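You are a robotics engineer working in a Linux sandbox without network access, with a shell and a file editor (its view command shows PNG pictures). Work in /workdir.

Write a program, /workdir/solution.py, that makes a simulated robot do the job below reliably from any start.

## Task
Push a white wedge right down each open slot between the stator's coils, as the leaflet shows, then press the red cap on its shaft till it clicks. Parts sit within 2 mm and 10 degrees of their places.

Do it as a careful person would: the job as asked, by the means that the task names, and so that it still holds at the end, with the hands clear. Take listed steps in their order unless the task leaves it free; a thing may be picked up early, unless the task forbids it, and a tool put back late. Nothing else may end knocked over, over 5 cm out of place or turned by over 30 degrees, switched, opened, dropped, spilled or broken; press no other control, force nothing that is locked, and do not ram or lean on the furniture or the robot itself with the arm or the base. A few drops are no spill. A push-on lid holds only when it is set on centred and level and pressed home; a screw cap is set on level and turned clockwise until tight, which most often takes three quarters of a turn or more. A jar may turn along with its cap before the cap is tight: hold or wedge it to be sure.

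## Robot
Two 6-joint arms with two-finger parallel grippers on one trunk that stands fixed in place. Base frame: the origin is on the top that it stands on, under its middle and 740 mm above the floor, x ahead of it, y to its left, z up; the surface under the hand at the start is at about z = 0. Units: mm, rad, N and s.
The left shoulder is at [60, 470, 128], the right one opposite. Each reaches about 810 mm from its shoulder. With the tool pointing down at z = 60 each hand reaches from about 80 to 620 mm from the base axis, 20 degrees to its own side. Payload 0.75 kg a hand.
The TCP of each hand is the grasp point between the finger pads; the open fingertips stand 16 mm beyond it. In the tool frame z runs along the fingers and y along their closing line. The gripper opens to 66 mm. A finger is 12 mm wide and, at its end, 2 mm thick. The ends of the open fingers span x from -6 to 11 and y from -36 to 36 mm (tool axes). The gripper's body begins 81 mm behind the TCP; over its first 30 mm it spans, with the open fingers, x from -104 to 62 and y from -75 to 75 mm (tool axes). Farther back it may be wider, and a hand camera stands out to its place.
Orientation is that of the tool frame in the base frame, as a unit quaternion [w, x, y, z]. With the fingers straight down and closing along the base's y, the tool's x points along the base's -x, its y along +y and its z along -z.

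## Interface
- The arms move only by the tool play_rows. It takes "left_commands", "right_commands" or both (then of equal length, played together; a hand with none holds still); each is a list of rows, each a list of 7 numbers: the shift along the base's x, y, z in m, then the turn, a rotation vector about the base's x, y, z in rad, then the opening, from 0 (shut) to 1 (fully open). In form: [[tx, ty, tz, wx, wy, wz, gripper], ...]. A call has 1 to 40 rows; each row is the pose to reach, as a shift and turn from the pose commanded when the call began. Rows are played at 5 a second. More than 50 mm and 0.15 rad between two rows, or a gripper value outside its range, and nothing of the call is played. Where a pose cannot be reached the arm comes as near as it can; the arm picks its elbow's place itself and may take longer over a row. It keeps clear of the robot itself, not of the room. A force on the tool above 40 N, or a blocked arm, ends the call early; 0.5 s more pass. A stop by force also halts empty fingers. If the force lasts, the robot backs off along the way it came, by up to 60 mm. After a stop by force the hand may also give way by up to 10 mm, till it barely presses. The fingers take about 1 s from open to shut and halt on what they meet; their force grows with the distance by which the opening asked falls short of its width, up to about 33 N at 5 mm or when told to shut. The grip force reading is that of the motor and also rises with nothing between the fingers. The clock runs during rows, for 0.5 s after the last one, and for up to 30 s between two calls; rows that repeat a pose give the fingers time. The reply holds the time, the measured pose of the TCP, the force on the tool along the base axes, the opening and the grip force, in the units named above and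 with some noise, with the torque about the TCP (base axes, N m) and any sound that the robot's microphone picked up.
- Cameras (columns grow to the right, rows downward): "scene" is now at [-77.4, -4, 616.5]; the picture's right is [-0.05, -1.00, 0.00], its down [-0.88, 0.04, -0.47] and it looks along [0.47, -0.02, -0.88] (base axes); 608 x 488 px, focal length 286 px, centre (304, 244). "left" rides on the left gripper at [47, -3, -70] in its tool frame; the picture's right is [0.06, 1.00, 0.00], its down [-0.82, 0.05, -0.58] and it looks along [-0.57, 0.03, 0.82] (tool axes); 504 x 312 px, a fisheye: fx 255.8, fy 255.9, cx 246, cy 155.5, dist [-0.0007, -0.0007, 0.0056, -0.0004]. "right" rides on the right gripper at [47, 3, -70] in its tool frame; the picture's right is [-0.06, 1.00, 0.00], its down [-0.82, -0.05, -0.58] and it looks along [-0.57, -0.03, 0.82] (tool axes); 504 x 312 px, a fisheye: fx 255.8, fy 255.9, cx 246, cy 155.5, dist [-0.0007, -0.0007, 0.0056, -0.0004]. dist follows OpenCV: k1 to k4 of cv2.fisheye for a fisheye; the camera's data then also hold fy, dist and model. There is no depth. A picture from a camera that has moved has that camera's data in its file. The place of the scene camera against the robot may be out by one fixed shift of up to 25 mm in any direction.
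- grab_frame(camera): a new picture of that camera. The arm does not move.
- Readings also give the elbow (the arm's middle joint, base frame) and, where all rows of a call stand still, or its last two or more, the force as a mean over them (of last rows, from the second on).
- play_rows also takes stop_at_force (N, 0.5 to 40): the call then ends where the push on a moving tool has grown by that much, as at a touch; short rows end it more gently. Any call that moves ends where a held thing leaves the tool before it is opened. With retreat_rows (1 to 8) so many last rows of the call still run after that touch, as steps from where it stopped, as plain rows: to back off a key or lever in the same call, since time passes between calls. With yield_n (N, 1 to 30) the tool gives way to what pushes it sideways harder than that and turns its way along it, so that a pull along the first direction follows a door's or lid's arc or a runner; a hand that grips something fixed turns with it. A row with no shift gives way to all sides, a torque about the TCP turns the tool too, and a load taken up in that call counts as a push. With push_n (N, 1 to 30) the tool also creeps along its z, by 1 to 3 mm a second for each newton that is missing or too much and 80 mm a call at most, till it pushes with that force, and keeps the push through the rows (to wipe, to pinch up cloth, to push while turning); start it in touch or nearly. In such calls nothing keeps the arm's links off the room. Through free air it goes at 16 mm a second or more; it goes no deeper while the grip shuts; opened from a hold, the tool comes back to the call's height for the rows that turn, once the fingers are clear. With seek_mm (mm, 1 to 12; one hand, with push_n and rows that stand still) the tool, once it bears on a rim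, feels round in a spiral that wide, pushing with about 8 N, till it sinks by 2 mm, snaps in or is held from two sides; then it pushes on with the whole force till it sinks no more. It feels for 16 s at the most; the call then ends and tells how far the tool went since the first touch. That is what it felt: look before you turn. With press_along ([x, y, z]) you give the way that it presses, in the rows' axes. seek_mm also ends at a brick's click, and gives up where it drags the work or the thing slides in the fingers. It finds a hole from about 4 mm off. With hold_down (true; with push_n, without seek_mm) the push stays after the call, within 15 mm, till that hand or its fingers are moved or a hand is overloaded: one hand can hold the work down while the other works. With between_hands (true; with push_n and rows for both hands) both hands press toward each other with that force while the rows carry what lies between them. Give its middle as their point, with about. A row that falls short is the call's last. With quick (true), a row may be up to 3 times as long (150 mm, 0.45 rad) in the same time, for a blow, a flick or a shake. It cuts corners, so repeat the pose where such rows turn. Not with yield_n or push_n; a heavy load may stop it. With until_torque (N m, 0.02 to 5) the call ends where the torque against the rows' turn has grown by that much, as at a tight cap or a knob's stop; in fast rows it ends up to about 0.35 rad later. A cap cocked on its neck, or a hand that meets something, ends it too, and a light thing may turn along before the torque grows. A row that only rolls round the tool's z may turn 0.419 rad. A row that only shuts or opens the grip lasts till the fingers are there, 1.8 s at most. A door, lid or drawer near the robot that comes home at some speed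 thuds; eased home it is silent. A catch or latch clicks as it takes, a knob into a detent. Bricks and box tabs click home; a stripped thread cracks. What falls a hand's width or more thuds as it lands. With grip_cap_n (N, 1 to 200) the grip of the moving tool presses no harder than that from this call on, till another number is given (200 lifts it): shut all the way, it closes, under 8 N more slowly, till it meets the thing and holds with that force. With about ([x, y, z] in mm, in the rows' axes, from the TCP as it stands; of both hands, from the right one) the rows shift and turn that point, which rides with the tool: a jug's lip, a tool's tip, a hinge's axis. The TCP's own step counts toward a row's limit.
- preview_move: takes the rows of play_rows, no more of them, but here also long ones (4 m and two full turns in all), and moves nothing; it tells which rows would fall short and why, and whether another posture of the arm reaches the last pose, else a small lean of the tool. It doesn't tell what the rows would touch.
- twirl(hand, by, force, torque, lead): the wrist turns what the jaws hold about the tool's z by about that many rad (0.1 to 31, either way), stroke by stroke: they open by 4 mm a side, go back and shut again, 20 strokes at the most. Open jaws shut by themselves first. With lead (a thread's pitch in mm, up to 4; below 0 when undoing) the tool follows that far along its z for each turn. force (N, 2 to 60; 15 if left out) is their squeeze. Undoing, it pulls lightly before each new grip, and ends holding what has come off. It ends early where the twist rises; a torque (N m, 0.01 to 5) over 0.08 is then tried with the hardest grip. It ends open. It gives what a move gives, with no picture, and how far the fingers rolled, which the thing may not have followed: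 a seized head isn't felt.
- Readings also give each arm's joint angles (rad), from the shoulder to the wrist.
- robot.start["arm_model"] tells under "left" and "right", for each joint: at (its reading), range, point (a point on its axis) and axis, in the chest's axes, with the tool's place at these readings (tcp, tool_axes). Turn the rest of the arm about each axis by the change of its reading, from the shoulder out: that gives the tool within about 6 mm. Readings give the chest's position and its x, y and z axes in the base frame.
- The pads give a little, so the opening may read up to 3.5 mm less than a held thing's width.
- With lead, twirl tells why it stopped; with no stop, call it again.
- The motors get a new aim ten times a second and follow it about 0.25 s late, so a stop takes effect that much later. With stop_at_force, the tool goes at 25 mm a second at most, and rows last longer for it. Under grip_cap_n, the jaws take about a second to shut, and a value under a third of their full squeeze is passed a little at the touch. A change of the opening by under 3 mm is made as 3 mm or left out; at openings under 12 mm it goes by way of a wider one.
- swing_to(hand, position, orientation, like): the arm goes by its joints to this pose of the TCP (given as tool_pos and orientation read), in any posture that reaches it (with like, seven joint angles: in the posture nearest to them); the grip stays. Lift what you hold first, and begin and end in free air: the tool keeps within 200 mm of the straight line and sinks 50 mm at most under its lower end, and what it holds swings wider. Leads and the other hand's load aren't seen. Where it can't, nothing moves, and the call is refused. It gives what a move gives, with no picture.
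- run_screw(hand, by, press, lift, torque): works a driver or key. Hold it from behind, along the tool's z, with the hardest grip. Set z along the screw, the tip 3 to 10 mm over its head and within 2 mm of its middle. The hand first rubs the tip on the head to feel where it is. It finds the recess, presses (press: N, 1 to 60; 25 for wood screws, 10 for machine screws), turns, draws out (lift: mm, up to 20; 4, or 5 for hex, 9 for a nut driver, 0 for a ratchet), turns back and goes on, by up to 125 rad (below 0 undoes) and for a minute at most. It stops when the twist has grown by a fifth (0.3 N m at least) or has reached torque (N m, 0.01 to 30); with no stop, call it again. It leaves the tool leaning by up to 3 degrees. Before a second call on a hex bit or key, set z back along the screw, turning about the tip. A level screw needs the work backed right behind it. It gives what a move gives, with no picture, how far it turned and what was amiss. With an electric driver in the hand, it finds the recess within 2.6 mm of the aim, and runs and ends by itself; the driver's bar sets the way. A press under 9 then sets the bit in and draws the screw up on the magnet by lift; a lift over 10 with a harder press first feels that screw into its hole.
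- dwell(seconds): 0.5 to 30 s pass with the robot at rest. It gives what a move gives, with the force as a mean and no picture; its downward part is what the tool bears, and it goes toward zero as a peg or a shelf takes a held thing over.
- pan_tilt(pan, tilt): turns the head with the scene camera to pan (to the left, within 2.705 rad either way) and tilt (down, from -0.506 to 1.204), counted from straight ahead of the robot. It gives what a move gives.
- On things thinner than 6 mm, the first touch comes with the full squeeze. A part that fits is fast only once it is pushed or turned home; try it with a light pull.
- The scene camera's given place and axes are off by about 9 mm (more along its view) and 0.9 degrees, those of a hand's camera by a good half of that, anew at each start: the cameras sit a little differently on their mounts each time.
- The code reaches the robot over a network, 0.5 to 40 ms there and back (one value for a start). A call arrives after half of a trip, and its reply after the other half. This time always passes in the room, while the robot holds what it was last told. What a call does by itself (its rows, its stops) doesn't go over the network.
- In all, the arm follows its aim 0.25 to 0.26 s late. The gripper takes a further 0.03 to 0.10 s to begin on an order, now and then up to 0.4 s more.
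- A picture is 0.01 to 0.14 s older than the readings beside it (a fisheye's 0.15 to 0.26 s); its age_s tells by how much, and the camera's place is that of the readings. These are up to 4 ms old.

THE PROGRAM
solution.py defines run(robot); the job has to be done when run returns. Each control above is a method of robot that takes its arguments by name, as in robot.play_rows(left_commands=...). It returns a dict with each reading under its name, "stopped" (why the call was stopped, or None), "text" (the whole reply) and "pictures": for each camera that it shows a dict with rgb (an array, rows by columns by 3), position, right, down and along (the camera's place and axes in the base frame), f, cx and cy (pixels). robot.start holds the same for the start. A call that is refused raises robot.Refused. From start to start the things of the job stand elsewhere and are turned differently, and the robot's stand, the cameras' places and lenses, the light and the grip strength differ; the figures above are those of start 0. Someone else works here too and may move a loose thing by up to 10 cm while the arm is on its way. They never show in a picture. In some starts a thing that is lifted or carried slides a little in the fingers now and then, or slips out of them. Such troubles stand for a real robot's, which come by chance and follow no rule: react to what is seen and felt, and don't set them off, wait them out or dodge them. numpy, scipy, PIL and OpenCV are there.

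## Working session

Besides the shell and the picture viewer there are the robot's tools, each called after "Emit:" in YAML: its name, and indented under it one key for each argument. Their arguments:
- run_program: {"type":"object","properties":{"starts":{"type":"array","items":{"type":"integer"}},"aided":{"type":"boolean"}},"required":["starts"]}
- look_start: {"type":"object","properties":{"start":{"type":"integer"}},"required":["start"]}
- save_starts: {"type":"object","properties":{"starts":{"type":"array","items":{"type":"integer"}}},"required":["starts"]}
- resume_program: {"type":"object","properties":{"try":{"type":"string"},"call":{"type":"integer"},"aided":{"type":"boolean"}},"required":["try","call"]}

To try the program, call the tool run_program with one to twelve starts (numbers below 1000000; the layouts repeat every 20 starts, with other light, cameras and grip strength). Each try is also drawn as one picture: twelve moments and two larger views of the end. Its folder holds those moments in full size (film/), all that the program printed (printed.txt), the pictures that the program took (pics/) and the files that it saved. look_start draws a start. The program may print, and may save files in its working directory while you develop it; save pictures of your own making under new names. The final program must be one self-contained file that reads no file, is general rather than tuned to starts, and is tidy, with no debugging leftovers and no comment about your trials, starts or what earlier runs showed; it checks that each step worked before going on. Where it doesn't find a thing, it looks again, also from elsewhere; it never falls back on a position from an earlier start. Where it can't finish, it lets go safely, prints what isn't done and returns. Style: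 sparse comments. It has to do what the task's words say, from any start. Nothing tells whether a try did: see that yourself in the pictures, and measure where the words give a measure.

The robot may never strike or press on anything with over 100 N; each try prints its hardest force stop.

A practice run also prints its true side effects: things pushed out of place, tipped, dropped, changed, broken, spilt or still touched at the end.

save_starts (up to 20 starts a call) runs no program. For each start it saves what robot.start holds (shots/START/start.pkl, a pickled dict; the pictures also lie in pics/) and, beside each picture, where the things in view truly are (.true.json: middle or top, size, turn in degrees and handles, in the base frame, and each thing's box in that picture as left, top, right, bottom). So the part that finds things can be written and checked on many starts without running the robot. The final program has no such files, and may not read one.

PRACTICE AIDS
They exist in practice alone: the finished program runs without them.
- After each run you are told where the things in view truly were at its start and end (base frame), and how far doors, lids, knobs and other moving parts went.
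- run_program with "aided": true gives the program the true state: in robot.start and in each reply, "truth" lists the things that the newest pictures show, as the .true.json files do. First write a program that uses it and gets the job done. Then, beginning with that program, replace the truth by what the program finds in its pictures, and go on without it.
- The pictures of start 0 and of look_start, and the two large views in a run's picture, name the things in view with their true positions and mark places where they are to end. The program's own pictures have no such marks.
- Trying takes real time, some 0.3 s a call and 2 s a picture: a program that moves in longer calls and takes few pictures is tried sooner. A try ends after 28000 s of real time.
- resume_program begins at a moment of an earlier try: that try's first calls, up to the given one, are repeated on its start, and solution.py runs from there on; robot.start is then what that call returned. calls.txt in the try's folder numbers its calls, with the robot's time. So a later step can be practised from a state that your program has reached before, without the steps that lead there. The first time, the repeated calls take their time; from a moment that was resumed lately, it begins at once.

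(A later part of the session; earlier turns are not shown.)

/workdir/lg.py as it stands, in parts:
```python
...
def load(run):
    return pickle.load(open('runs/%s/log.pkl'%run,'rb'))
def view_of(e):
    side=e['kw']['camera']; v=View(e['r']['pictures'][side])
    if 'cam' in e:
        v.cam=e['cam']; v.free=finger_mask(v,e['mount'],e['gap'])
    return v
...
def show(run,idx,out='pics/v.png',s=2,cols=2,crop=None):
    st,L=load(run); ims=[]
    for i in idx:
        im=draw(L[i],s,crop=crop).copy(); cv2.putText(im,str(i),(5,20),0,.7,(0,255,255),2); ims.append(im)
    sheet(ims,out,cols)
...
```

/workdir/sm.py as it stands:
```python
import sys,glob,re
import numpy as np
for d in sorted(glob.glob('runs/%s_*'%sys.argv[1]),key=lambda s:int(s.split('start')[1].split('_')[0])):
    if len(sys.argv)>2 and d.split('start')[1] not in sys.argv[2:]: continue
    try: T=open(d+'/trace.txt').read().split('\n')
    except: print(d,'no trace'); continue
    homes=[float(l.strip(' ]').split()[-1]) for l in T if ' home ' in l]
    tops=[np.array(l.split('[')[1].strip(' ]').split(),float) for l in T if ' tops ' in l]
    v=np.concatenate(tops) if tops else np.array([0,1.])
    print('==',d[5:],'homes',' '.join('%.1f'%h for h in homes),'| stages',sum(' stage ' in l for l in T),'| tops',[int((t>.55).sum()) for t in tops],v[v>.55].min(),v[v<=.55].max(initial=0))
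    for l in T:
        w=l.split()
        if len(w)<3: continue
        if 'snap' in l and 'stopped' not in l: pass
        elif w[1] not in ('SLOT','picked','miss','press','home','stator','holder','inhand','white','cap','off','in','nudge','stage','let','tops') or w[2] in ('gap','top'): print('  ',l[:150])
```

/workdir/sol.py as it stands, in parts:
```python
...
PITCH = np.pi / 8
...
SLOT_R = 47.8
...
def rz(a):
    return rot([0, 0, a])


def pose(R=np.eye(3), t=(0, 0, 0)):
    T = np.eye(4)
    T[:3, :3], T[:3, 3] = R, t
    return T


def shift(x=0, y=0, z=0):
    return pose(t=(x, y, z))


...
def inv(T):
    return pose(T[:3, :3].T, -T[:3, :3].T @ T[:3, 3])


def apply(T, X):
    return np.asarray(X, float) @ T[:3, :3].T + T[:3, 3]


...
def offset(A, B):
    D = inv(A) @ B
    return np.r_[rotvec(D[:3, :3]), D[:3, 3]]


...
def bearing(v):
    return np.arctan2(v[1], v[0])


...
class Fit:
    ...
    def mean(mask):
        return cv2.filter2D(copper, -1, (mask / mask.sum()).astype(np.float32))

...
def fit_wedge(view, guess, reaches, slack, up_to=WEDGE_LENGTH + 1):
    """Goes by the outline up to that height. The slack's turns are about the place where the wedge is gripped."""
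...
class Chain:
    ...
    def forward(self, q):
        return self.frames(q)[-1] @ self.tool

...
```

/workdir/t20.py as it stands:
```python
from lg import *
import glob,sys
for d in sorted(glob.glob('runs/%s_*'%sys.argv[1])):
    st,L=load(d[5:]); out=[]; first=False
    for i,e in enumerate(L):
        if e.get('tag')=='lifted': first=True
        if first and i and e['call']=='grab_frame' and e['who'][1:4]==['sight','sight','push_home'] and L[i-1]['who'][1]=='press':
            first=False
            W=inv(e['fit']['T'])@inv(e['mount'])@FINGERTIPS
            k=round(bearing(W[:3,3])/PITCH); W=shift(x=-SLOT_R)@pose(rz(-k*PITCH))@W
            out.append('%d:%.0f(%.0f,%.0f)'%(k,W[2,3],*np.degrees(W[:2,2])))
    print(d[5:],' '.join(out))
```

Emit:
run_program:
  starts: [42,43,45,50,51,52,54,56,59,75]

```text
start 42: the program ran to its end; ended at 516 s after 430 calls; force stops 0; side effects: none; picture: runs/026_start42/film.png
truly, at the start (base frame, mm): hard slot wedge middle [100.0, 214.0, 22.0], turned -101.0 degrees; hard slot wedge middle [140.0, 207.0, 22.0], turned -101.0 degrees; hard slot wedge middle [179.0, 199.0, 22.0], turned -101.0 degrees; hard slot wedge middle [218.0, 191.0, 22.0], turned -101.0 degrees; hard slot wedge middle [257.0, 184.0, 22.0], turned -101.0 degrees; hard slot wedge middle [297.0, 176.0, 22.0], turned -101.0 degrees; hard slot wedge middle [191.0, -202.0, 22.0], turned -73.0 degrees; hard slot wedge middle [229.0, -190.0, 22.0], turned -73.0 degrees; hard slot wedge middle [267.0, -178.0, 22.0], turned -73.0 degrees; hard slot wedge middle [305.0, -166.0, 22.0], turned -73.0 degrees; hard slot wedge middle [344.0, -154.0, 22.0], turned -73.0 degrees; shaft cap middle [231.0, -74.0, 12.0], turned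 23.0 degrees; half-wedged stator middle [310.0, 50.0, 74.0], turned -90.0 degrees; wedge holder middle [286.0, -172.0, 8.0], turned -73.0 degrees; wedge holder middle [198.0, 195.0, 8.0], turned -101.0 degrees; wedging leaflet middle [573.0, -2.0, 133.0], turned -78.0 degrees
truly, at the end (base frame, mm): hard slot wedge middle [310.0, 98.0, 101.0], turned -90.0 degrees; hard slot wedge middle [276.0, 84.0, 101.0], turned -45.0 degrees; hard slot wedge middle [266.0, 68.0, 101.0], turned -22.0 degrees; hard slot wedge middle [292.0, 94.0, 101.0], turned -67.0 degrees; hard slot wedge middle [328.0, 94.0, 101.0], turned -112.0 degrees; hard slot wedge middle [310.0, 3.0, 101.0], turned -90.0 degrees; hard slot wedge middle [328.0, 6.0, 101.0], turned -68.0 degrees; hard slot wedge middle [292.0, 6.0, 101.0], turned -112.0 degrees; shaft cap middle [310.0, 50.0, 130.0], turned 26.0 degrees; wedge holder middle [202.0, 194.0, 8.0], turned -101.0 degrees; wedge holder middle [288.0, -172.0, 8.0], turned -73.0 degrees; half-wedged stator middle [310.0, 50.0, 74.0], turned -90.0 degrees
Every slot holds a wedge and the cap has clicked.

start 43: the program ran to its end; ended at 552 s after 450 calls; force stops 1, the hardest at 40 N; side effects: none; picture: runs/026_start43/film.png
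truly, at the start (base frame, mm): hard slot wedge middle [230.0, 228.0, 22.0], turned -105.0 degrees; hard slot wedge middle [269.0, 218.0, 22.0], turned -105.0 degrees; hard slot wedge middle [307.0, 207.0, 22.0], turned -105.0 degrees; hard slot wedge middle [346.0, 197.0, 22.0], turned -105.0 degrees; hard slot wedge middle [385.0, 187.0, 22.0], turned -105.0 degrees; hard slot wedge middle [423.0, 176.0, 22.0], turned -105.0 degrees; hard slot wedge middle [249.0, -226.0, 22.0], turned -88.0 degrees; hard slot wedge middle [289.0, -225.0, 22.0], turned -88.0 degrees; hard slot wedge middle [328.0, -224.0, 22.0], turned -88.0 degrees; hard slot wedge middle [368.0, -223.0, 22.0], turned -88.0 degrees; hard slot wedge middle [408.0, -222.0, 22.0], turned -88.0 degrees; shaft cap middle [148.0, -57.0, 12.0], turned -96.0 degrees; half-wedged stator middle [360.0, 0.0, 74.0], turned -90.0 degrees; wedge holder middle [348.0, -223.0, 8.0], turned -88.0 degrees; wedge holder middle [327.0, 202.0, 8.0], turned -105.0 degrees; wedging leaflet middle [617.0, 9.0, 133.0], turned -90.0 degrees
truly, at the end (base frame, mm): hard slot wedge middle [361.0, 47.0, 101.0], turned -90.0 degrees; hard slot wedge middle [327.0, 34.0, 101.0], turned -45.0 degrees; hard slot wedge middle [313.0, 0.0, 101.0], turned -1.0 degrees; hard slot wedge middle [317.0, 18.0, 101.0], turned -23.0 degrees; hard slot wedge middle [342.0, 44.0, 101.0], turned -67.0 degrees; hard slot wedge middle [379.0, 44.0, 101.0], turned -112.0 degrees; hard slot wedge middle [360.0, -48.0, 101.0], turned -90.0 degrees; hard slot wedge middle [342.0, -44.0, 101.0], turned -113.0 degrees; shaft cap middle [360.0, 0.0, 130.0], turned -126.0 degrees; wedge holder middle [348.0, -223.0, 8.0], turned -88.0 degrees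; wedge holder middle [328.0, 202.0, 8.0], turned -105.0 degrees; half-wedged stator middle [360.0, 0.0, 74.0], turned -90.0 degrees
Every slot holds a wedge and the cap has clicked.

start 45: the program ran to its end; ended at 517 s after 413 calls; force stops 0; side effects: none; picture: runs/026_start45/film.png
truly, at the start (base frame, mm): hard slot wedge middle [121.0, 229.0, 22.0], turned -119.0 degrees; hard slot wedge middle [156.0, 210.0, 22.0], turned -119.0 degrees; hard slot wedge middle [191.0, 190.0, 22.0], turned -119.0 degrees; hard slot wedge middle [226.0, 171.0, 22.0], turned -119.0 degrees; hard slot wedge middle [261.0, 152.0, 22.0], turned -119.0 degrees; hard slot wedge middle [296.0, 132.0, 22.0], turned -119.0 degrees; hard slot wedge middle [126.0, -225.0, 22.0], turned -95.0 degrees; hard slot wedge middle [166.0, -229.0, 22.0], turned -95.0 degrees; hard slot wedge middle [206.0, -232.0, 22.0], turned -95.0 degrees; hard slot wedge middle [246.0, -235.0, 22.0], turned -95.0 degrees; hard slot wedge middle [286.0, -238.0, 22.0], turned -95.0 degrees; shaft cap middle [140.0, -141.0, 12.0], turned 4.0 degrees; half-wedged stator middle [260.0, 0.0, 74.0], turned -90.0 degrees; wedge holder middle [208.0, 181.0, 8.0], turned -119.0 degrees; wedge holder middle [226.0, -233.0, 8.0], turned -95.0 degrees; wedging leaflet middle [526.0, 40.0, 133.0], turned -81.0 degrees
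truly, at the end (base frame, mm): hard slot wedge middle [260.0, 48.0, 101.0], turned -90.0 degrees; hard slot wedge middle [226.0, 34.0, 101.0], turned -45.0 degrees; hard slot wedge middle [212.0, 0.0, 101.0], turned 0.0 degrees; hard slot wedge middle [216.0, 18.0, 101.0], turned -23.0 degrees; hard slot wedge middle [242.0, 44.0, 101.0], turned -68.0 degrees; hard slot wedge middle [278.0, 44.0, 101.0], turned -113.0 degrees; hard slot wedge middle [216.0, -18.0, 101.0], turned -157.0 degrees; hard slot wedge middle [226.0, -34.0, 101.0], turned -135.0 degrees; hard slot wedge middle [260.0, -47.0, 101.0], turned -90.0 degrees; hard slot wedge middle [278.0, -44.0, 101.0], turned -68.0 degrees; hard slot wedge middle [242.0, -44.0, 101.0], turned -113.0 degrees; shaft cap middle [260.0, 0.0, 130.0], turned -17.0 degrees; wedge holder middle [226.0, -234.0, 8.0], turned -94.0 degrees; wedge holder middle [208.0, 181.0, 8.0], turned -119.0 degrees; half-wedged stator middle [260.0, 0.0, 74.0], turned -90.0 degrees; wedging leaflet middle [526.0, 40.0, 133.0], turned -81.0 degrees
Every slot holds a wedge and the cap has clicked.

start 50: the program ran to its end; ended at 542 s after 438 calls; force stops 0; side effects: none; picture: runs/026_start50/film.png
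truly, at the start (base frame, mm): hard slot wedge middle [192.0, 181.0, 22.0], turned -63.0 degrees; hard slot wedge middle [227.0, 199.0, 22.0], turned -63.0 degrees; hard slot wedge middle [263.0, 218.0, 22.0], turned -63.0 degrees; hard slot wedge middle [298.0, 236.0, 22.0], turned -63.0 degrees; hard slot wedge middle [334.0, 254.0, 22.0], turned -63.0 degrees; hard slot wedge middle [369.0, 273.0, 22.0], turned -63.0 degrees; hard slot wedge middle [198.0, -200.0, 22.0], turned -94.0 degrees; hard slot wedge middle [238.0, -203.0, 22.0], turned -94.0 degrees; hard slot wedge middle [278.0, -205.0, 22.0], turned -94.0 degrees; hard slot wedge middle [318.0, -208.0, 22.0], turned -94.0 degrees; hard slot wedge middle [358.0, -210.0, 22.0], turned -94.0 degrees; shaft cap middle [273.0, -123.0, 12.0], turned -62.0 degrees; half-wedged stator middle [360.0, 0.0, 74.0], turned -90.0 degrees; wedge holder middle [298.0, -206.0, 8.0], turned -94.0 degrees; wedge holder middle [280.0, 227.0, 8.0], turned -63.0 degrees; wedging leaflet middle [621.0, 2.0, 133.0], turned -83.0 degrees
truly, at the end (base frame, mm): hard slot wedge middle [360.0, 47.0, 101.0], turned -89.0 degrees; hard slot wedge middle [326.0, 33.0, 101.0], turned -44.0 degrees; hard slot wedge middle [313.0, -1.0, 101.0], turned 0.0 degrees; hard slot wedge middle [316.0, 17.0, 101.0], turned -22.0 degrees; hard slot wedge middle [341.0, 43.0, 101.0], turned -67.0 degrees; hard slot wedge middle [378.0, 43.0, 101.0], turned -112.0 degrees; hard slot wedge middle [316.0, -19.0, 101.0], turned -157.0 degrees; hard slot wedge middle [327.0, -35.0, 101.0], turned -135.0 degrees; hard slot wedge middle [360.0, -48.0, 101.0], turned -90.0 degrees; hard slot wedge middle [379.0, -44.0, 101.0], turned -67.0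 degrees; hard slot wedge middle [342.0, -45.0, 101.0], turned -113.0 degrees; shaft cap middle [360.0, -1.0, 130.0], turned -60.0 degrees; wedge holder middle [281.0, 228.0, 8.0], turned -63.0 degrees; wedge holder middle [299.0, -206.0, 8.0], turned -94.0 degrees; half-wedged stator middle [360.0, -1.0, 74.0], turned -90.0 degrees
Every slot holds a wedge and the cap has clicked.

start 51: the program ran to its end; ended at 544 s after 443 calls; force stops 0; side effects: none; picture: runs/026_start51/film.png
truly, at the start (base frame, mm): hard slot wedge middle [105.0, 265.0, 22.0], turned -106.0 degrees; hard slot wedge middle [144.0, 254.0, 22.0], turned -106.0 degrees; hard slot wedge middle [182.0, 243.0, 22.0], turned -106.0 degrees; hard slot wedge middle [221.0, 232.0, 22.0], turned -106.0 degrees; hard slot wedge middle [209.0, -157.0, 22.0], turned -107.0 degrees; hard slot wedge middle [247.0, -168.0, 22.0], turned -107.0 degrees; hard slot wedge middle [285.0, -180.0, 22.0], turned -107.0 degrees; hard slot wedge middle [323.0, -192.0, 22.0], turned -107.0 degrees; hard slot wedge middle [362.0, -204.0, 22.0], turned -107.0 degrees; shaft cap middle [117.0, 64.0, 12.0], turned -145.0 degrees; half-wedged stator middle [310.0, 50.0, 74.0], turned -90.0 degrees; wedge holder middle [202.0, 238.0, 8.0], turned -106.0 degrees; wedging leaflet middle [609.0, 27.0, 133.0], turned -80.0 degrees; wedge holder middle [304.0, -186.0, 8.0], turned -107.0 degrees
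truly, at the end (base frame, mm): hard slot wedge middle [310.0, 97.0, 101.0], turned -90.0 degrees; hard slot wedge middle [276.0, 84.0, 101.0], turned -44.0 degrees; hard slot wedge middle [263.0, 50.0, 101.0], turned 0.0 degrees; hard slot wedge middle [266.0, 68.0, 101.0], turned -23.0 degrees; hard slot wedge middle [292.0, 94.0, 101.0], turned -67.0 degrees; hard slot wedge middle [328.0, 94.0, 101.0], turned -113.0 degrees; hard slot wedge middle [266.0, 32.0, 101.0], turned -158.0 degrees; hard slot wedge middle [276.0, 16.0, 101.0], turned -135.0 degrees; hard slot wedge middle [292.0, 6.0, 101.0], turned -113.0 degrees; shaft cap middle [310.0, 50.0, 130.0], turned -138.0 degrees; wedge holder middle [203.0, 237.0, 8.0], turned -106.0 degrees; wedge holder middle [303.0, -186.0, 8.0], turned -107.0 degrees; half-wedged stator middle [310.0, 50.0, 74.0], turned -90.0 degrees
Every slot holds a wedge and the cap has clicked.

start 52: the program ran to its end; ended at 610 s after 474 calls; force stops 0; side effects: none; picture: runs/026_start52/film.png
truly, at the start (base frame, mm): hard slot wedge middle [147.0, 212.0, 22.0], turned -79.0 degrees; hard slot wedge middle [187.0, 220.0, 22.0], turned -79.0 degrees; hard slot wedge middle [226.0, 228.0, 22.0], turned -79.0 degrees; hard slot wedge middle [265.0, 236.0, 22.0], turned -79.0 degrees; hard slot wedge middle [304.0, 244.0, 22.0], turned -79.0 degrees; hard slot wedge middle [343.0, 252.0, 22.0], turned -79.0 degrees; hard slot wedge middle [216.0, -193.0, 22.0], turned -80.0 degrees; hard slot wedge middle [256.0, -186.0, 22.0], turned -80.0 degrees; hard slot wedge middle [295.0, -180.0, 22.0], turned -80.0 degrees; hard slot wedge middle [335.0, -173.0, 22.0], turned -80.0 degrees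; hard slot wedge middle [374.0, -166.0, 22.0], turned -80.0 degrees; shaft cap middle [140.0, -75.0, 12.0], turned 0.0 degrees; half-wedged stator middle [260.0, 0.0, 74.0], turned -90.0 degrees; wedge holder middle [245.0, 232.0, 8.0], turned -79.0 degrees; wedge holder middle [315.0, -176.0, 8.0], turned -80.0 degrees; wedging leaflet middle [519.0, 121.0, 133.0], turned -91.0 degrees
truly, at the end (base frame, mm): hard slot wedge middle [260.0, 48.0, 101.0], turned -90.0 degrees; hard slot wedge middle [227.0, 35.0, 101.0], turned -46.0 degrees; hard slot wedge middle [212.0, 1.0, 101.0], turned 0.0 degrees; hard slot wedge middle [216.0, 19.0, 101.0], turned -23.0 degrees; hard slot wedge middle [242.0, 45.0, 101.0], turned -68.0 degrees; hard slot wedge middle [278.0, 44.0, 101.0], turned -113.0 degrees; hard slot wedge middle [278.0, -43.0, 101.0], turned -68.0 degrees; shaft cap middle [260.0, 1.0, 130.0], turned -2.0 degrees; wedge holder middle [248.0, 233.0, 8.0], turned -79.0 degrees; wedge holder middle [315.0, -177.0, 8.0], turned -80.0 degrees; wedging leaflet middle [519.0, 121.0, 133.0], turned -91.0 degrees; half-wedged stator middle [260.0, 1.0, 74.0], turned -90.0 degrees
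Every slot holds a wedge and the cap has clicked.

start 54: the program ran to its end; ended at 538 s after 472 calls; force stops 0; side effects: none; picture: runs/026_start54/film.png
truly, at the start (base frame, mm): hard slot wedge middle [168.0, 176.0, 22.0], turned -90.0 degrees; hard slot wedge middle [208.0, 176.0, 22.0], turned -90.0 degrees; hard slot wedge middle [248.0, 177.0, 22.0], turned -90.0 degrees; hard slot wedge middle [288.0, 177.0, 22.0], turned -90.0 degrees; hard slot wedge middle [328.0, 177.0, 22.0], turned -90.0 degrees; hard slot wedge middle [368.0, 177.0, 22.0], turned -90.0 degrees; hard slot wedge middle [203.0, -199.0, 22.0], turned -88.0 degrees; hard slot wedge middle [243.0, -197.0, 22.0], turned -88.0 degrees; hard slot wedge middle [283.0, -196.0, 22.0], turned -88.0 degrees; hard slot wedge middle [323.0, -194.0, 22.0], turned -88.0 degrees; hard slot wedge middle [363.0, -192.0, 22.0], turned -88.0 degrees; shaft cap middle [259.0, -89.0, 12.0], turned 175.0 degrees; half-wedged stator middle [360.0, 0.0, 74.0], turned -90.0 degrees; wedge holder middle [268.0, 177.0, 8.0], turned -90.0 degrees; wedge holder middle [303.0, -195.0, 8.0], turned -88.0 degrees; wedging leaflet middle [665.0, -104.0, 133.0], turned -81.0 degrees
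truly, at the end (base frame, mm): hard slot wedge middle [360.0, 48.0, 101.0], turned -90.0 degrees; hard slot wedge middle [326.0, 34.0, 101.0], turned -45.0 degrees; hard slot wedge middle [312.0, 0.0, 101.0], turned 0.0 degrees; hard slot wedge middle [316.0, 18.0, 101.0], turned -22.0 degrees; hard slot wedge middle [342.0, 44.0, 101.0], turned -68.0 degrees; hard slot wedge middle [378.0, 44.0, 101.0], turned -112.0 degrees; hard slot wedge middle [316.0, -18.0, 101.0], turned -158.0 degrees; hard slot wedge middle [360.0, -47.0, 101.0], turned -90.0 degrees; hard slot wedge middle [378.0, -44.0, 101.0], turned -66.0 degrees; hard slot wedge middle [342.0, -44.0, 101.0], turned -113.0 degrees; shaft cap middle [360.0, 0.0, 130.0], turned 163.0 degrees; wedge holder middle [295.0, -196.0, 8.0], turned -88.0 degrees; wedge holder middle [269.0, 177.0, 8.0], turned -90.0 degrees; half-wedged stator middle [360.0, 0.0, 74.0], turned -90.0 degrees
Every slot holds a wedge and the cap has clicked.

start 56: the program ran to its end; ended at 473 s after 380 calls; force stops 0; side effects: none; picture: runs/026_start56/film.png
truly, at the start (base frame, mm): hard slot wedge middle [203.0, 225.0, 22.0], turned -111.0 degrees; hard slot wedge middle [240.0, 211.0, 22.0], turned -111.0 degrees; hard slot wedge middle [277.0, 197.0, 22.0], turned -111.0 degrees; hard slot wedge middle [315.0, 183.0, 22.0], turned -111.0 degrees; hard slot wedge middle [352.0, 169.0, 22.0], turned -111.0 degrees; hard slot wedge middle [103.0, -240.0, 22.0], turned -101.0 degrees; hard slot wedge middle [143.0, -248.0, 22.0], turned -101.0 degrees; hard slot wedge middle [182.0, -255.0, 22.0], turned -101.0 degrees; hard slot wedge middle [221.0, -262.0, 22.0], turned -101.0 degrees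; hard slot wedge middle [261.0, -270.0, 22.0], turned -101.0 degrees; shaft cap middle [199.0, -51.0, 12.0], turned -86.0 degrees; half-wedged stator middle [310.0, -50.0, 74.0], turned -90.0 degrees; wedge holder middle [296.0, 190.0, 8.0], turned -111.0 degrees; wedge holder middle [202.0, -259.0, 8.0], turned -101.0 degrees; wedging leaflet middle [575.0, -174.0, 133.0], turned -96.0 degrees
truly, at the end (base frame, mm): hard slot wedge middle [276.0, -16.0, 101.0], turned -45.0 degrees; hard slot wedge middle [286.0, 189.0, 18.0], turned 35.0 degrees; hard slot wedge middle [266.0, -32.0, 101.0], turned -23.0 degrees; hard slot wedge middle [292.0, -6.0, 101.0], turned -67.0 degrees; hard slot wedge middle [182.0, -255.0, 22.0], turned -101.0 degrees; hard slot wedge middle [221.0, -262.0, 22.0], turned -101.0 degrees; hard slot wedge middle [261.0, -270.0, 22.0], turned -101.0 degrees; shaft cap middle [199.0, -51.0, 12.0], turned -86.0 degrees; wedge holder middle [303.0, 187.0, 8.0], turned -111.0 degrees; wedge holder middle [202.0, -259.0, 8.0], turned -101.0 degrees; wedging leaflet middle [575.0, -174.0, 133.0], turned -96.0 degrees; half-wedged stator middle [310.0, -50.0, 74.0], turned -90.0 degrees
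Not done: 6 wedge(s) and the cap; a wedge does not enter its slot.

start 59: the program ran to its end; ended at 503 s after 417 calls; force stops 0; side effects: none; picture: runs/026_start59/film.png
truly, at the start (base frame, mm): hard slot wedge middle [136.0, 255.0, 22.0], turned -117.0 degrees; hard slot wedge middle [172.0, 237.0, 22.0], turned -117.0 degrees; hard slot wedge middle [207.0, 219.0, 22.0], turned -117.0 degrees; hard slot wedge middle [243.0, 201.0, 22.0], turned -117.0 degrees; hard slot wedge middle [279.0, 183.0, 22.0], turned -117.0 degrees; hard slot wedge middle [315.0, 165.0, 22.0], turned -117.0 degrees; hard slot wedge middle [178.0, -209.0, 22.0], turned -99.0 degrees; hard slot wedge middle [217.0, -215.0, 22.0], turned -99.0 degrees; hard slot wedge middle [257.0, -221.0, 22.0], turned -99.0 degrees; hard slot wedge middle [296.0, -227.0, 22.0], turned -99.0 degrees; hard slot wedge middle [336.0, -234.0, 22.0], turned -99.0 degrees; shaft cap middle [291.0, -103.0, 12.0], turned -101.0 degrees; half-wedged stator middle [360.0, 0.0, 74.0], turned -90.0 degrees; wedge holder middle [225.0, 210.0, 8.0], turned -117.0 degrees; wedge holder middle [277.0, -224.0, 8.0], turned -99.0 degrees
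truly, at the end (base frame, mm): hard slot wedge middle [360.0, 47.0, 101.0], turned -90.0 degrees; hard slot wedge middle [326.0, 34.0, 101.0], turned -45.0 degrees; hard slot wedge middle [312.0, 0.0, 101.0], turned 0.0 degrees; hard slot wedge middle [316.0, 18.0, 101.0], turned -22.0 degrees; hard slot wedge middle [342.0, 44.0, 101.0], turned -67.0 degrees; hard slot wedge middle [378.0, 44.0, 101.0], turned -112.0 degrees; hard slot wedge middle [360.0, -47.0, 101.0], turned -90.0 degrees; hard slot wedge middle [378.0, -44.0, 101.0], turned -67.0 degrees; shaft cap middle [360.0, 0.0, 130.0], turned -98.0 degrees; wedge holder middle [280.0, -226.0, 8.0], turned -98.0 degrees; wedge holder middle [225.0, 211.0, 8.0], turned -117.0 degrees; half-wedged stator middle [360.0, 0.0, 74.0], turned -90.0 degrees
Every slot holds a wedge and the cap has clicked.

start 75: the program ran to its end; ended at 612 s after 478 calls; force stops 0; side effects: none; picture: runs/026_start75/film.png
truly, at the start (base frame, mm): hard slot wedge middle [257.0, -256.0, 22.0], turned 73.0 degrees; hard slot wedge middle [219.0, -244.0, 22.0], turned 73.0 degrees; hard slot wedge middle [181.0, -233.0, 22.0], turned 73.0 degrees; hard slot wedge middle [142.0, -221.0, 22.0], turned 73.0 degrees; hard slot wedge middle [104.0, -210.0, 22.0], turned 73.0 degrees; hard slot wedge middle [66.0, -198.0, 22.0], turned 73.0 degrees; hard slot wedge middle [240.0, 236.0, 22.0], turned 83.0 degrees; hard slot wedge middle [200.0, 240.0, 22.0], turned 83.0 degrees; hard slot wedge middle [160.0, 245.0, 22.0], turned 83.0 degrees; hard slot wedge middle [120.0, 250.0, 22.0], turned 83.0 degrees; hard slot wedge middle [81.0, 255.0, 22.0], turned 83.0 degrees; shaft cap middle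 [165.0, 93.0, 12.0], turned -11.0 degrees; half-wedged stator middle [140.0, 0.0, 74.0], turned 90.0 degrees; wedge holder middle [162.0, -227.0, 8.0], turned 73.0 degrees; wedge holder middle [140.0, 248.0, 8.0], turned 83.0 degrees
truly, at the end (base frame, mm): hard slot wedge middle [187.0, -1.0, 101.0], turned 180.0 degrees; hard slot wedge middle [184.0, -19.0, 101.0], turned 158.0 degrees; hard slot wedge middle [184.0, 18.0, 101.0], turned 23.0 degrees; hard slot wedge middle [173.0, 33.0, 101.0], turned 45.0 degrees; hard slot wedge middle [140.0, 47.0, 101.0], turned 90.0 degrees; hard slot wedge middle [122.0, 43.0, 101.0], turned 112.0 degrees; hard slot wedge middle [158.0, 43.0, 101.0], turned 68.0 degrees; shaft cap middle [140.0, -1.0, 130.0], turned 23.0 degrees; wedge holder middle [135.0, 252.0, 8.0], turned 83.0 degrees; wedge holder middle [163.0, -232.0, 8.0], turned 74.0 degrees; half-wedged stator middle [140.0, -1.0, 74.0], turned 90.0 degrees
Every slot holds a wedge and the cap has clicked.
```

```bash
cd /workdir; python3 sm.py 026 | grep -v LOW | cut -c1-170; awk '/SLOT 8/{p=1} p' runs/026_start56/trace.txt | cut -c1-130 | head -70; python3 t20.py 026 | sed 's/([^)]*)//g'
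```

```text
== 026_start42 homes 6.9 6.9 6.9 6.9 6.9 6.9 6.8 7.3 6.7 6.8 6.7 | stages 17 | tops [5, 16] 1.1 0.3
   428 cap top [-0.9  -0.16  5.67] True
== 026_start43 homes 7.0 6.9 7.0 7.0 7.0 7.0 7.0 6.9 6.8 6.8 6.8 6.7 | stages 17 | tops [5, 16] 1.1 0.1
   70 !! ['press', 'push_home'] ['stopped in row 4 (left hand): the force on the tool passed its limit at 40 N (the readings are from after the stop); th
   448 cap top [-0.14 -0.82  4.28] True
== 026_start45 homes 6.8 6.8 6.8 6.8 6.8 6.8 6.9 6.9 6.9 6.9 6.9 | stages 11 | tops [5, 16] 0.9 0.1
   411 cap top [-1.41 -2.42  4.16] True
== 026_start50 homes 6.9 6.9 7.0 6.9 6.9 7.0 7.0 7.1 7.3 6.9 7.0 | stages 12 | tops [5, 16] 1.0 0.1
   436 cap top [-0.77 -0.81  4.53] True
== 026_start51 homes 6.7 6.7 7.3 6.7 6.7 6.6 7.0 7.0 7.0 7.0 6.9 | stages 14 | tops [5, 16] 1.0 0.1
   441 cap top [-0.1   0.96  3.82] True
== 026_start52 homes 6.7 6.8 6.7 6.8 6.7 6.8 6.7 6.8 6.7 6.7 6.7 | stages 12 | tops [5, 9, 16] 0.9 0.2
   296   SWUNG [-0.64 -0.13  0.01] 0.70
   472 cap top [-1.15  2.52  3.85] True
== 026_start54 homes 6.7 6.6 6.6 6.6 6.7 6.6 6.9 6.8 6.7 6.8 6.8 | stages 19 | tops [5, 16] 1.0 0.2
   95   MISS [-0.49 -0.28 -2.81]
   470 cap top [0.53 0.58 4.13] True
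== 026_start56 homes 7.1 7.3 6.9 6.9 7.0 | stages 20 | tops [5, 6, 7] 1.3 0.2
   270   SWUNG [ 0.8  -0.13  0.01] 0.76
   315   MISS [-1.12  0.77  8.09]
   317   SWUNG [ 1.16 -0.31  0.03] 0.83
   345   MISS [-1.68  0.44  7.47]
   347   SWUNG [0.93 0.11 0.01] 0.87
   359   SWUNG [0.93 0.16 0.01] 0.86
   365   MISS [-0.77 -0.15  8.24]
   374   MISS [-0.76 -0.28  7.9 ]
== 026_start59 homes 6.7 6.8 6.8 6.8 6.9 7.2 6.5 6.5 6.5 6.5 6.4 | stages 14 | tops [5, 16] 0.9 0.2
   415 cap top [-0.42 -0.67  3.91] True
== 026_start75 homes 6.7 7.1 6.7 6.7 6.7 6.6 6.9 6.9 6.8 6.9 6.8 | stages 16 | tops [5, 16] 0.9 0.3
   65   SWUNG [ 0.95 -0.17  0.01] 0.85
   77   MISS [-0.39  0.43  7.83]
   476 cap top [-0.22  0.17  3.99] True
232 SLOT 8 left
239 picked 20 lean 12 [ 7.33 -0.   33.58] [-0.24  1.15 -0.27  0.45  0.24 -0.21] 0.74 6.20
241   inhand [-0.   -0.11  0.  ] 0.72
266   miss [0.18 0.48] 10.52
267   press 2.50 0 [1.02 0.74 1.21] [-7. 28. -8.]
268   stage left [1.02 0.65] 0.97 [-0.05 -0.23]
270   SWUNG [ 0.8  -0.13  0.01] 0.76
278   miss [-0.15  0.5 ] 11.71
279   press 2.50 0 [-0.17  1.09  9.  ] [-7. 26. -1.]
280   stage left [-0.47  0.8 ] 8.47 [0.46 0.34]
282   inhand [ 0.16 -0.02  0.  ] 0.66
290   miss [-0.41  0.21] 8.59
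291   press 2.50 0 [-0.39  0.53  8.49] [-5. 17.  2.]
292   stage left [-0.77  0.37] 8.45 [0.55 0.52]
294   inhand [ 0.23  0.01 -0.  ] 0.71
294   miss [ 0.06 -0.35] 14.68
295   press 2.50 0 [1.16 0.41 4.79] [ 2. -5.  6.]
296   stage left [1.26 0.26] 4.71 [ 0.45 -0.94]
298   inhand [ 0.23 -0.01 -0.  ] 0.82
311   miss [0.37 0.19] 9.82
312   press 2.50 0 [-0.08  0.45  9.02] [-8. 26. -2.]
313   stage left [-0.34 -0.14] 8.28 [0.43 0.5 ]
314   nudge 15.80 [-1.51  0.52  7.97] [-5. 16. 12.]
315   MISS [-1.12  0.77  8.09]
317   SWUNG [ 1.16 -0.31  0.03] 0.83
329   miss [ 0.06 -0.03] 8.19
330   press 2.50 0 [1.42 0.57 4.59] [ 1. -6.  7.]
331   stage left [1.05 0.02] 3.38 [ 0.63 -0.65]
333   inhand [-0.13  0.16 -0.  ] 0.81
333   miss [0.24 0.3 ] 14.69
334   press 2.50 0 [1.17 0.05 1.2 ] [-8. 25. -5.]
335   stage left [1.19 0.11] 0.91 [ 0.24 -0.97]
337   inhand [ 0.07  0.19 -0.01] 0.74
337   miss [ 0.14 -0.01] 10.72
338   press 2.50 0 [0.72 0.02 0.84] [-8. 29. -7.]
339   stage left [ 1.06 -0.23] 0.55 [-0.05 -1.32]
341   inhand [ 0.26  0.21 -0.  ] 0.81
341   miss [ 0.34 -0.25] 13.25
342   press 2.50 0 [-0.67 -0.12  8.05] [-8. 29. -2.]
343   stage left [-0.59 -0.18] 7.83 [ 0.69 -0.14]
344   nudge 15.30 [-1.74  0.28  7.32] [-1.  6. 16.]
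345   MISS [-1.68  0.44  7.47]
347   SWUNG [0.93 0.11 0.01] 0.87
355   miss [0.37 0.13] 10.03
356   press 2.50 0 [1.16 0.19 3.73] [-2.  7.  3.]
357   stage left [ 0.96 -0.17] 1.72 [ 0.46 -0.59]
359   SWUNG [0.93 0.16 0.01] 0.86
361   miss [-0.01  0.04] 10.54
362   press 2.50 0 [-0.2  -0.4  10.54] [-1.  3.  9.]
363   stage left [-0.53 -0.66] 8.36 [0.31 0.38]
364   nudge 15.90 [-0.73 -0.16  8.36] [-6. 19. 12.]
365   MISS [-0.77 -0.15  8.24]
367   inhand [ 0.29 -0.17 -0.  ] 0.73
370   miss [0.47 0.02] 9.56
371   press 2.50 0 [ 0.67 -0.35  9.66] [-3. 12.  5.]
372   stage left [ 0.27 -0.67] 8.22 [0.26 0.47]
373   nudge 15.70 [-0.8  -0.17  8.03] [-5. 18. 14.]
374   MISS [-0.76 -0.28  7.9 ]
026_start42 3:7 4:9 5:7 6:7 7:7 -8:7 -7:17 -6:7 -5:12 -4:12 -3:18
026_start43 3:21 4:7 5:8 6:7 7:8 -8:15 -7:19 -6:11 -5:12 -4:8 -3:20
026_start45 3:8 4:9 5:8 6:11 7:11 8:7 -7:7 -6:7 -5:7 -4:12 -3:9
026_start50 3:9 4:11 5:7 6:7 7:12 -8:15 -7:18 -6:10 -5:7 -4:7 -3:8
026_start51 3:7 4:7 5:7 6:11 7:13 -8:7 -7:16 -6:7 -5:13 -4:7 -3:7
026_start52 3:7 4:7 5:8 6:7 7:7 -8:8 -7:7 -6:10 -5:7 -4:7 -3:7
026_start54 3:17 4:11 5:7 6:14 7:19 -8:17 -7:7 -6:9 -5:12 -4:14 -3:16
026_start56 3:7 4:16 5:14 6:13 7:7
026_start59 3:18 4:7 5:10 6:13 7:7 8:7 -7:14 -6:8 -5:6 -4:8 -3:6
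026_start75 -5:7 -4:7 -3:7 -2:8 -1:9 0:7 1:14 2:9 3:7 4:9 5:7
```

```bash
cd /workdir && cat > t22.py <<'E'
from lg import *
import glob,sys
A=[]
for d in sorted(sum((glob.glob('runs/%s_*'%a) for a in sys.argv[1:]),[])):
    st,L=load(d[5:]); row=None
    for i,e in enumerate(L):
        if e.get('tag')=='lifted':
            g=L[i-2]; assert g['call']=='grab_frame'
            # change of the corrected height by the sight at the grip
            ch=Chain(st,e['side'])
            c0=L[i-3]['T'][:3,3]-ch.forward(L[i-3]['q'])[:3,3]; c1=L[i-1]['T'][:3,3]-ch.forward(L[i-1]['q'])[:3,3]
            guess=inv(e['mount'])@e['held']; v=view_of(e)
            f=fit_wedge(v,guess,(4,2.5,1.5),(.01,.015,.01,2,.8,4))
            row=[(c1-c0)[2],offset(guess,f.T)[5],offset(guess,e['fit']['T'])[3],g['fit']['share'],g['fit']['count']]; name=(d[5:],i); h0=e['mount']@e['fit']['T']
        if row and e['call']=='grab_frame' and e['who'][1:4]==['sight','sight','start_wedge'] and L[i-1]['who'][1]=='nudge':
            W=inv(e['fit']['T'])@inv(e['mount'])@h0
            k=round(bearing(W[:3,3])/PITCH); W=shift(x=-SLOT_R)@pose(rz(-k*PITCH))@W
            x=apply(W,[0,0,6])[0]
            A.append(row+[x]); 
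            if abs(x)>.7 or abs(row[0])>1.8: print(name,np.array(A[-1]))
            row=None
    if row: print('unfinished',name,np.array(row))
A=np.array(A); print(len(A),A.mean(0),A.std(0)); print(np.corrcoef(A.T)[-1])
X=np.c_[A[:,:3],np.ones(len(A))]; c=np.linalg.lstsq(X,A[:,-1],rcond=None)[0]; print(c,(A[:,-1]-X@c).std())
E
python3 t22.py 024 025 026; python3 -c "
from lg import *
st,L=load('026_start56')
show('026_start56',[i for i in range(233,242) if L[i]['call']=='grab_frame'])"
```

```text
('024_start35', 61) [  0.31  -0.47   0.49   0.79 117.     1.2 ]
('025_start46', 347) [ -0.08   0.09   0.04   0.49 102.    -1.  ]
unfinished ('026_start56', 239) [-2.65 -1.13  0.45  0.41 62.  ]
224 [ -0.17   0.31   0.03   0.68 118.76   0.07] [ 0.34  0.74  0.15  0.1  23.23  0.24]
[ 0.06 -0.04  0.11  0.14  0.02  1.  ]
[ 0.05 -0.01  0.17  0.08] 0.23547059857464292
```

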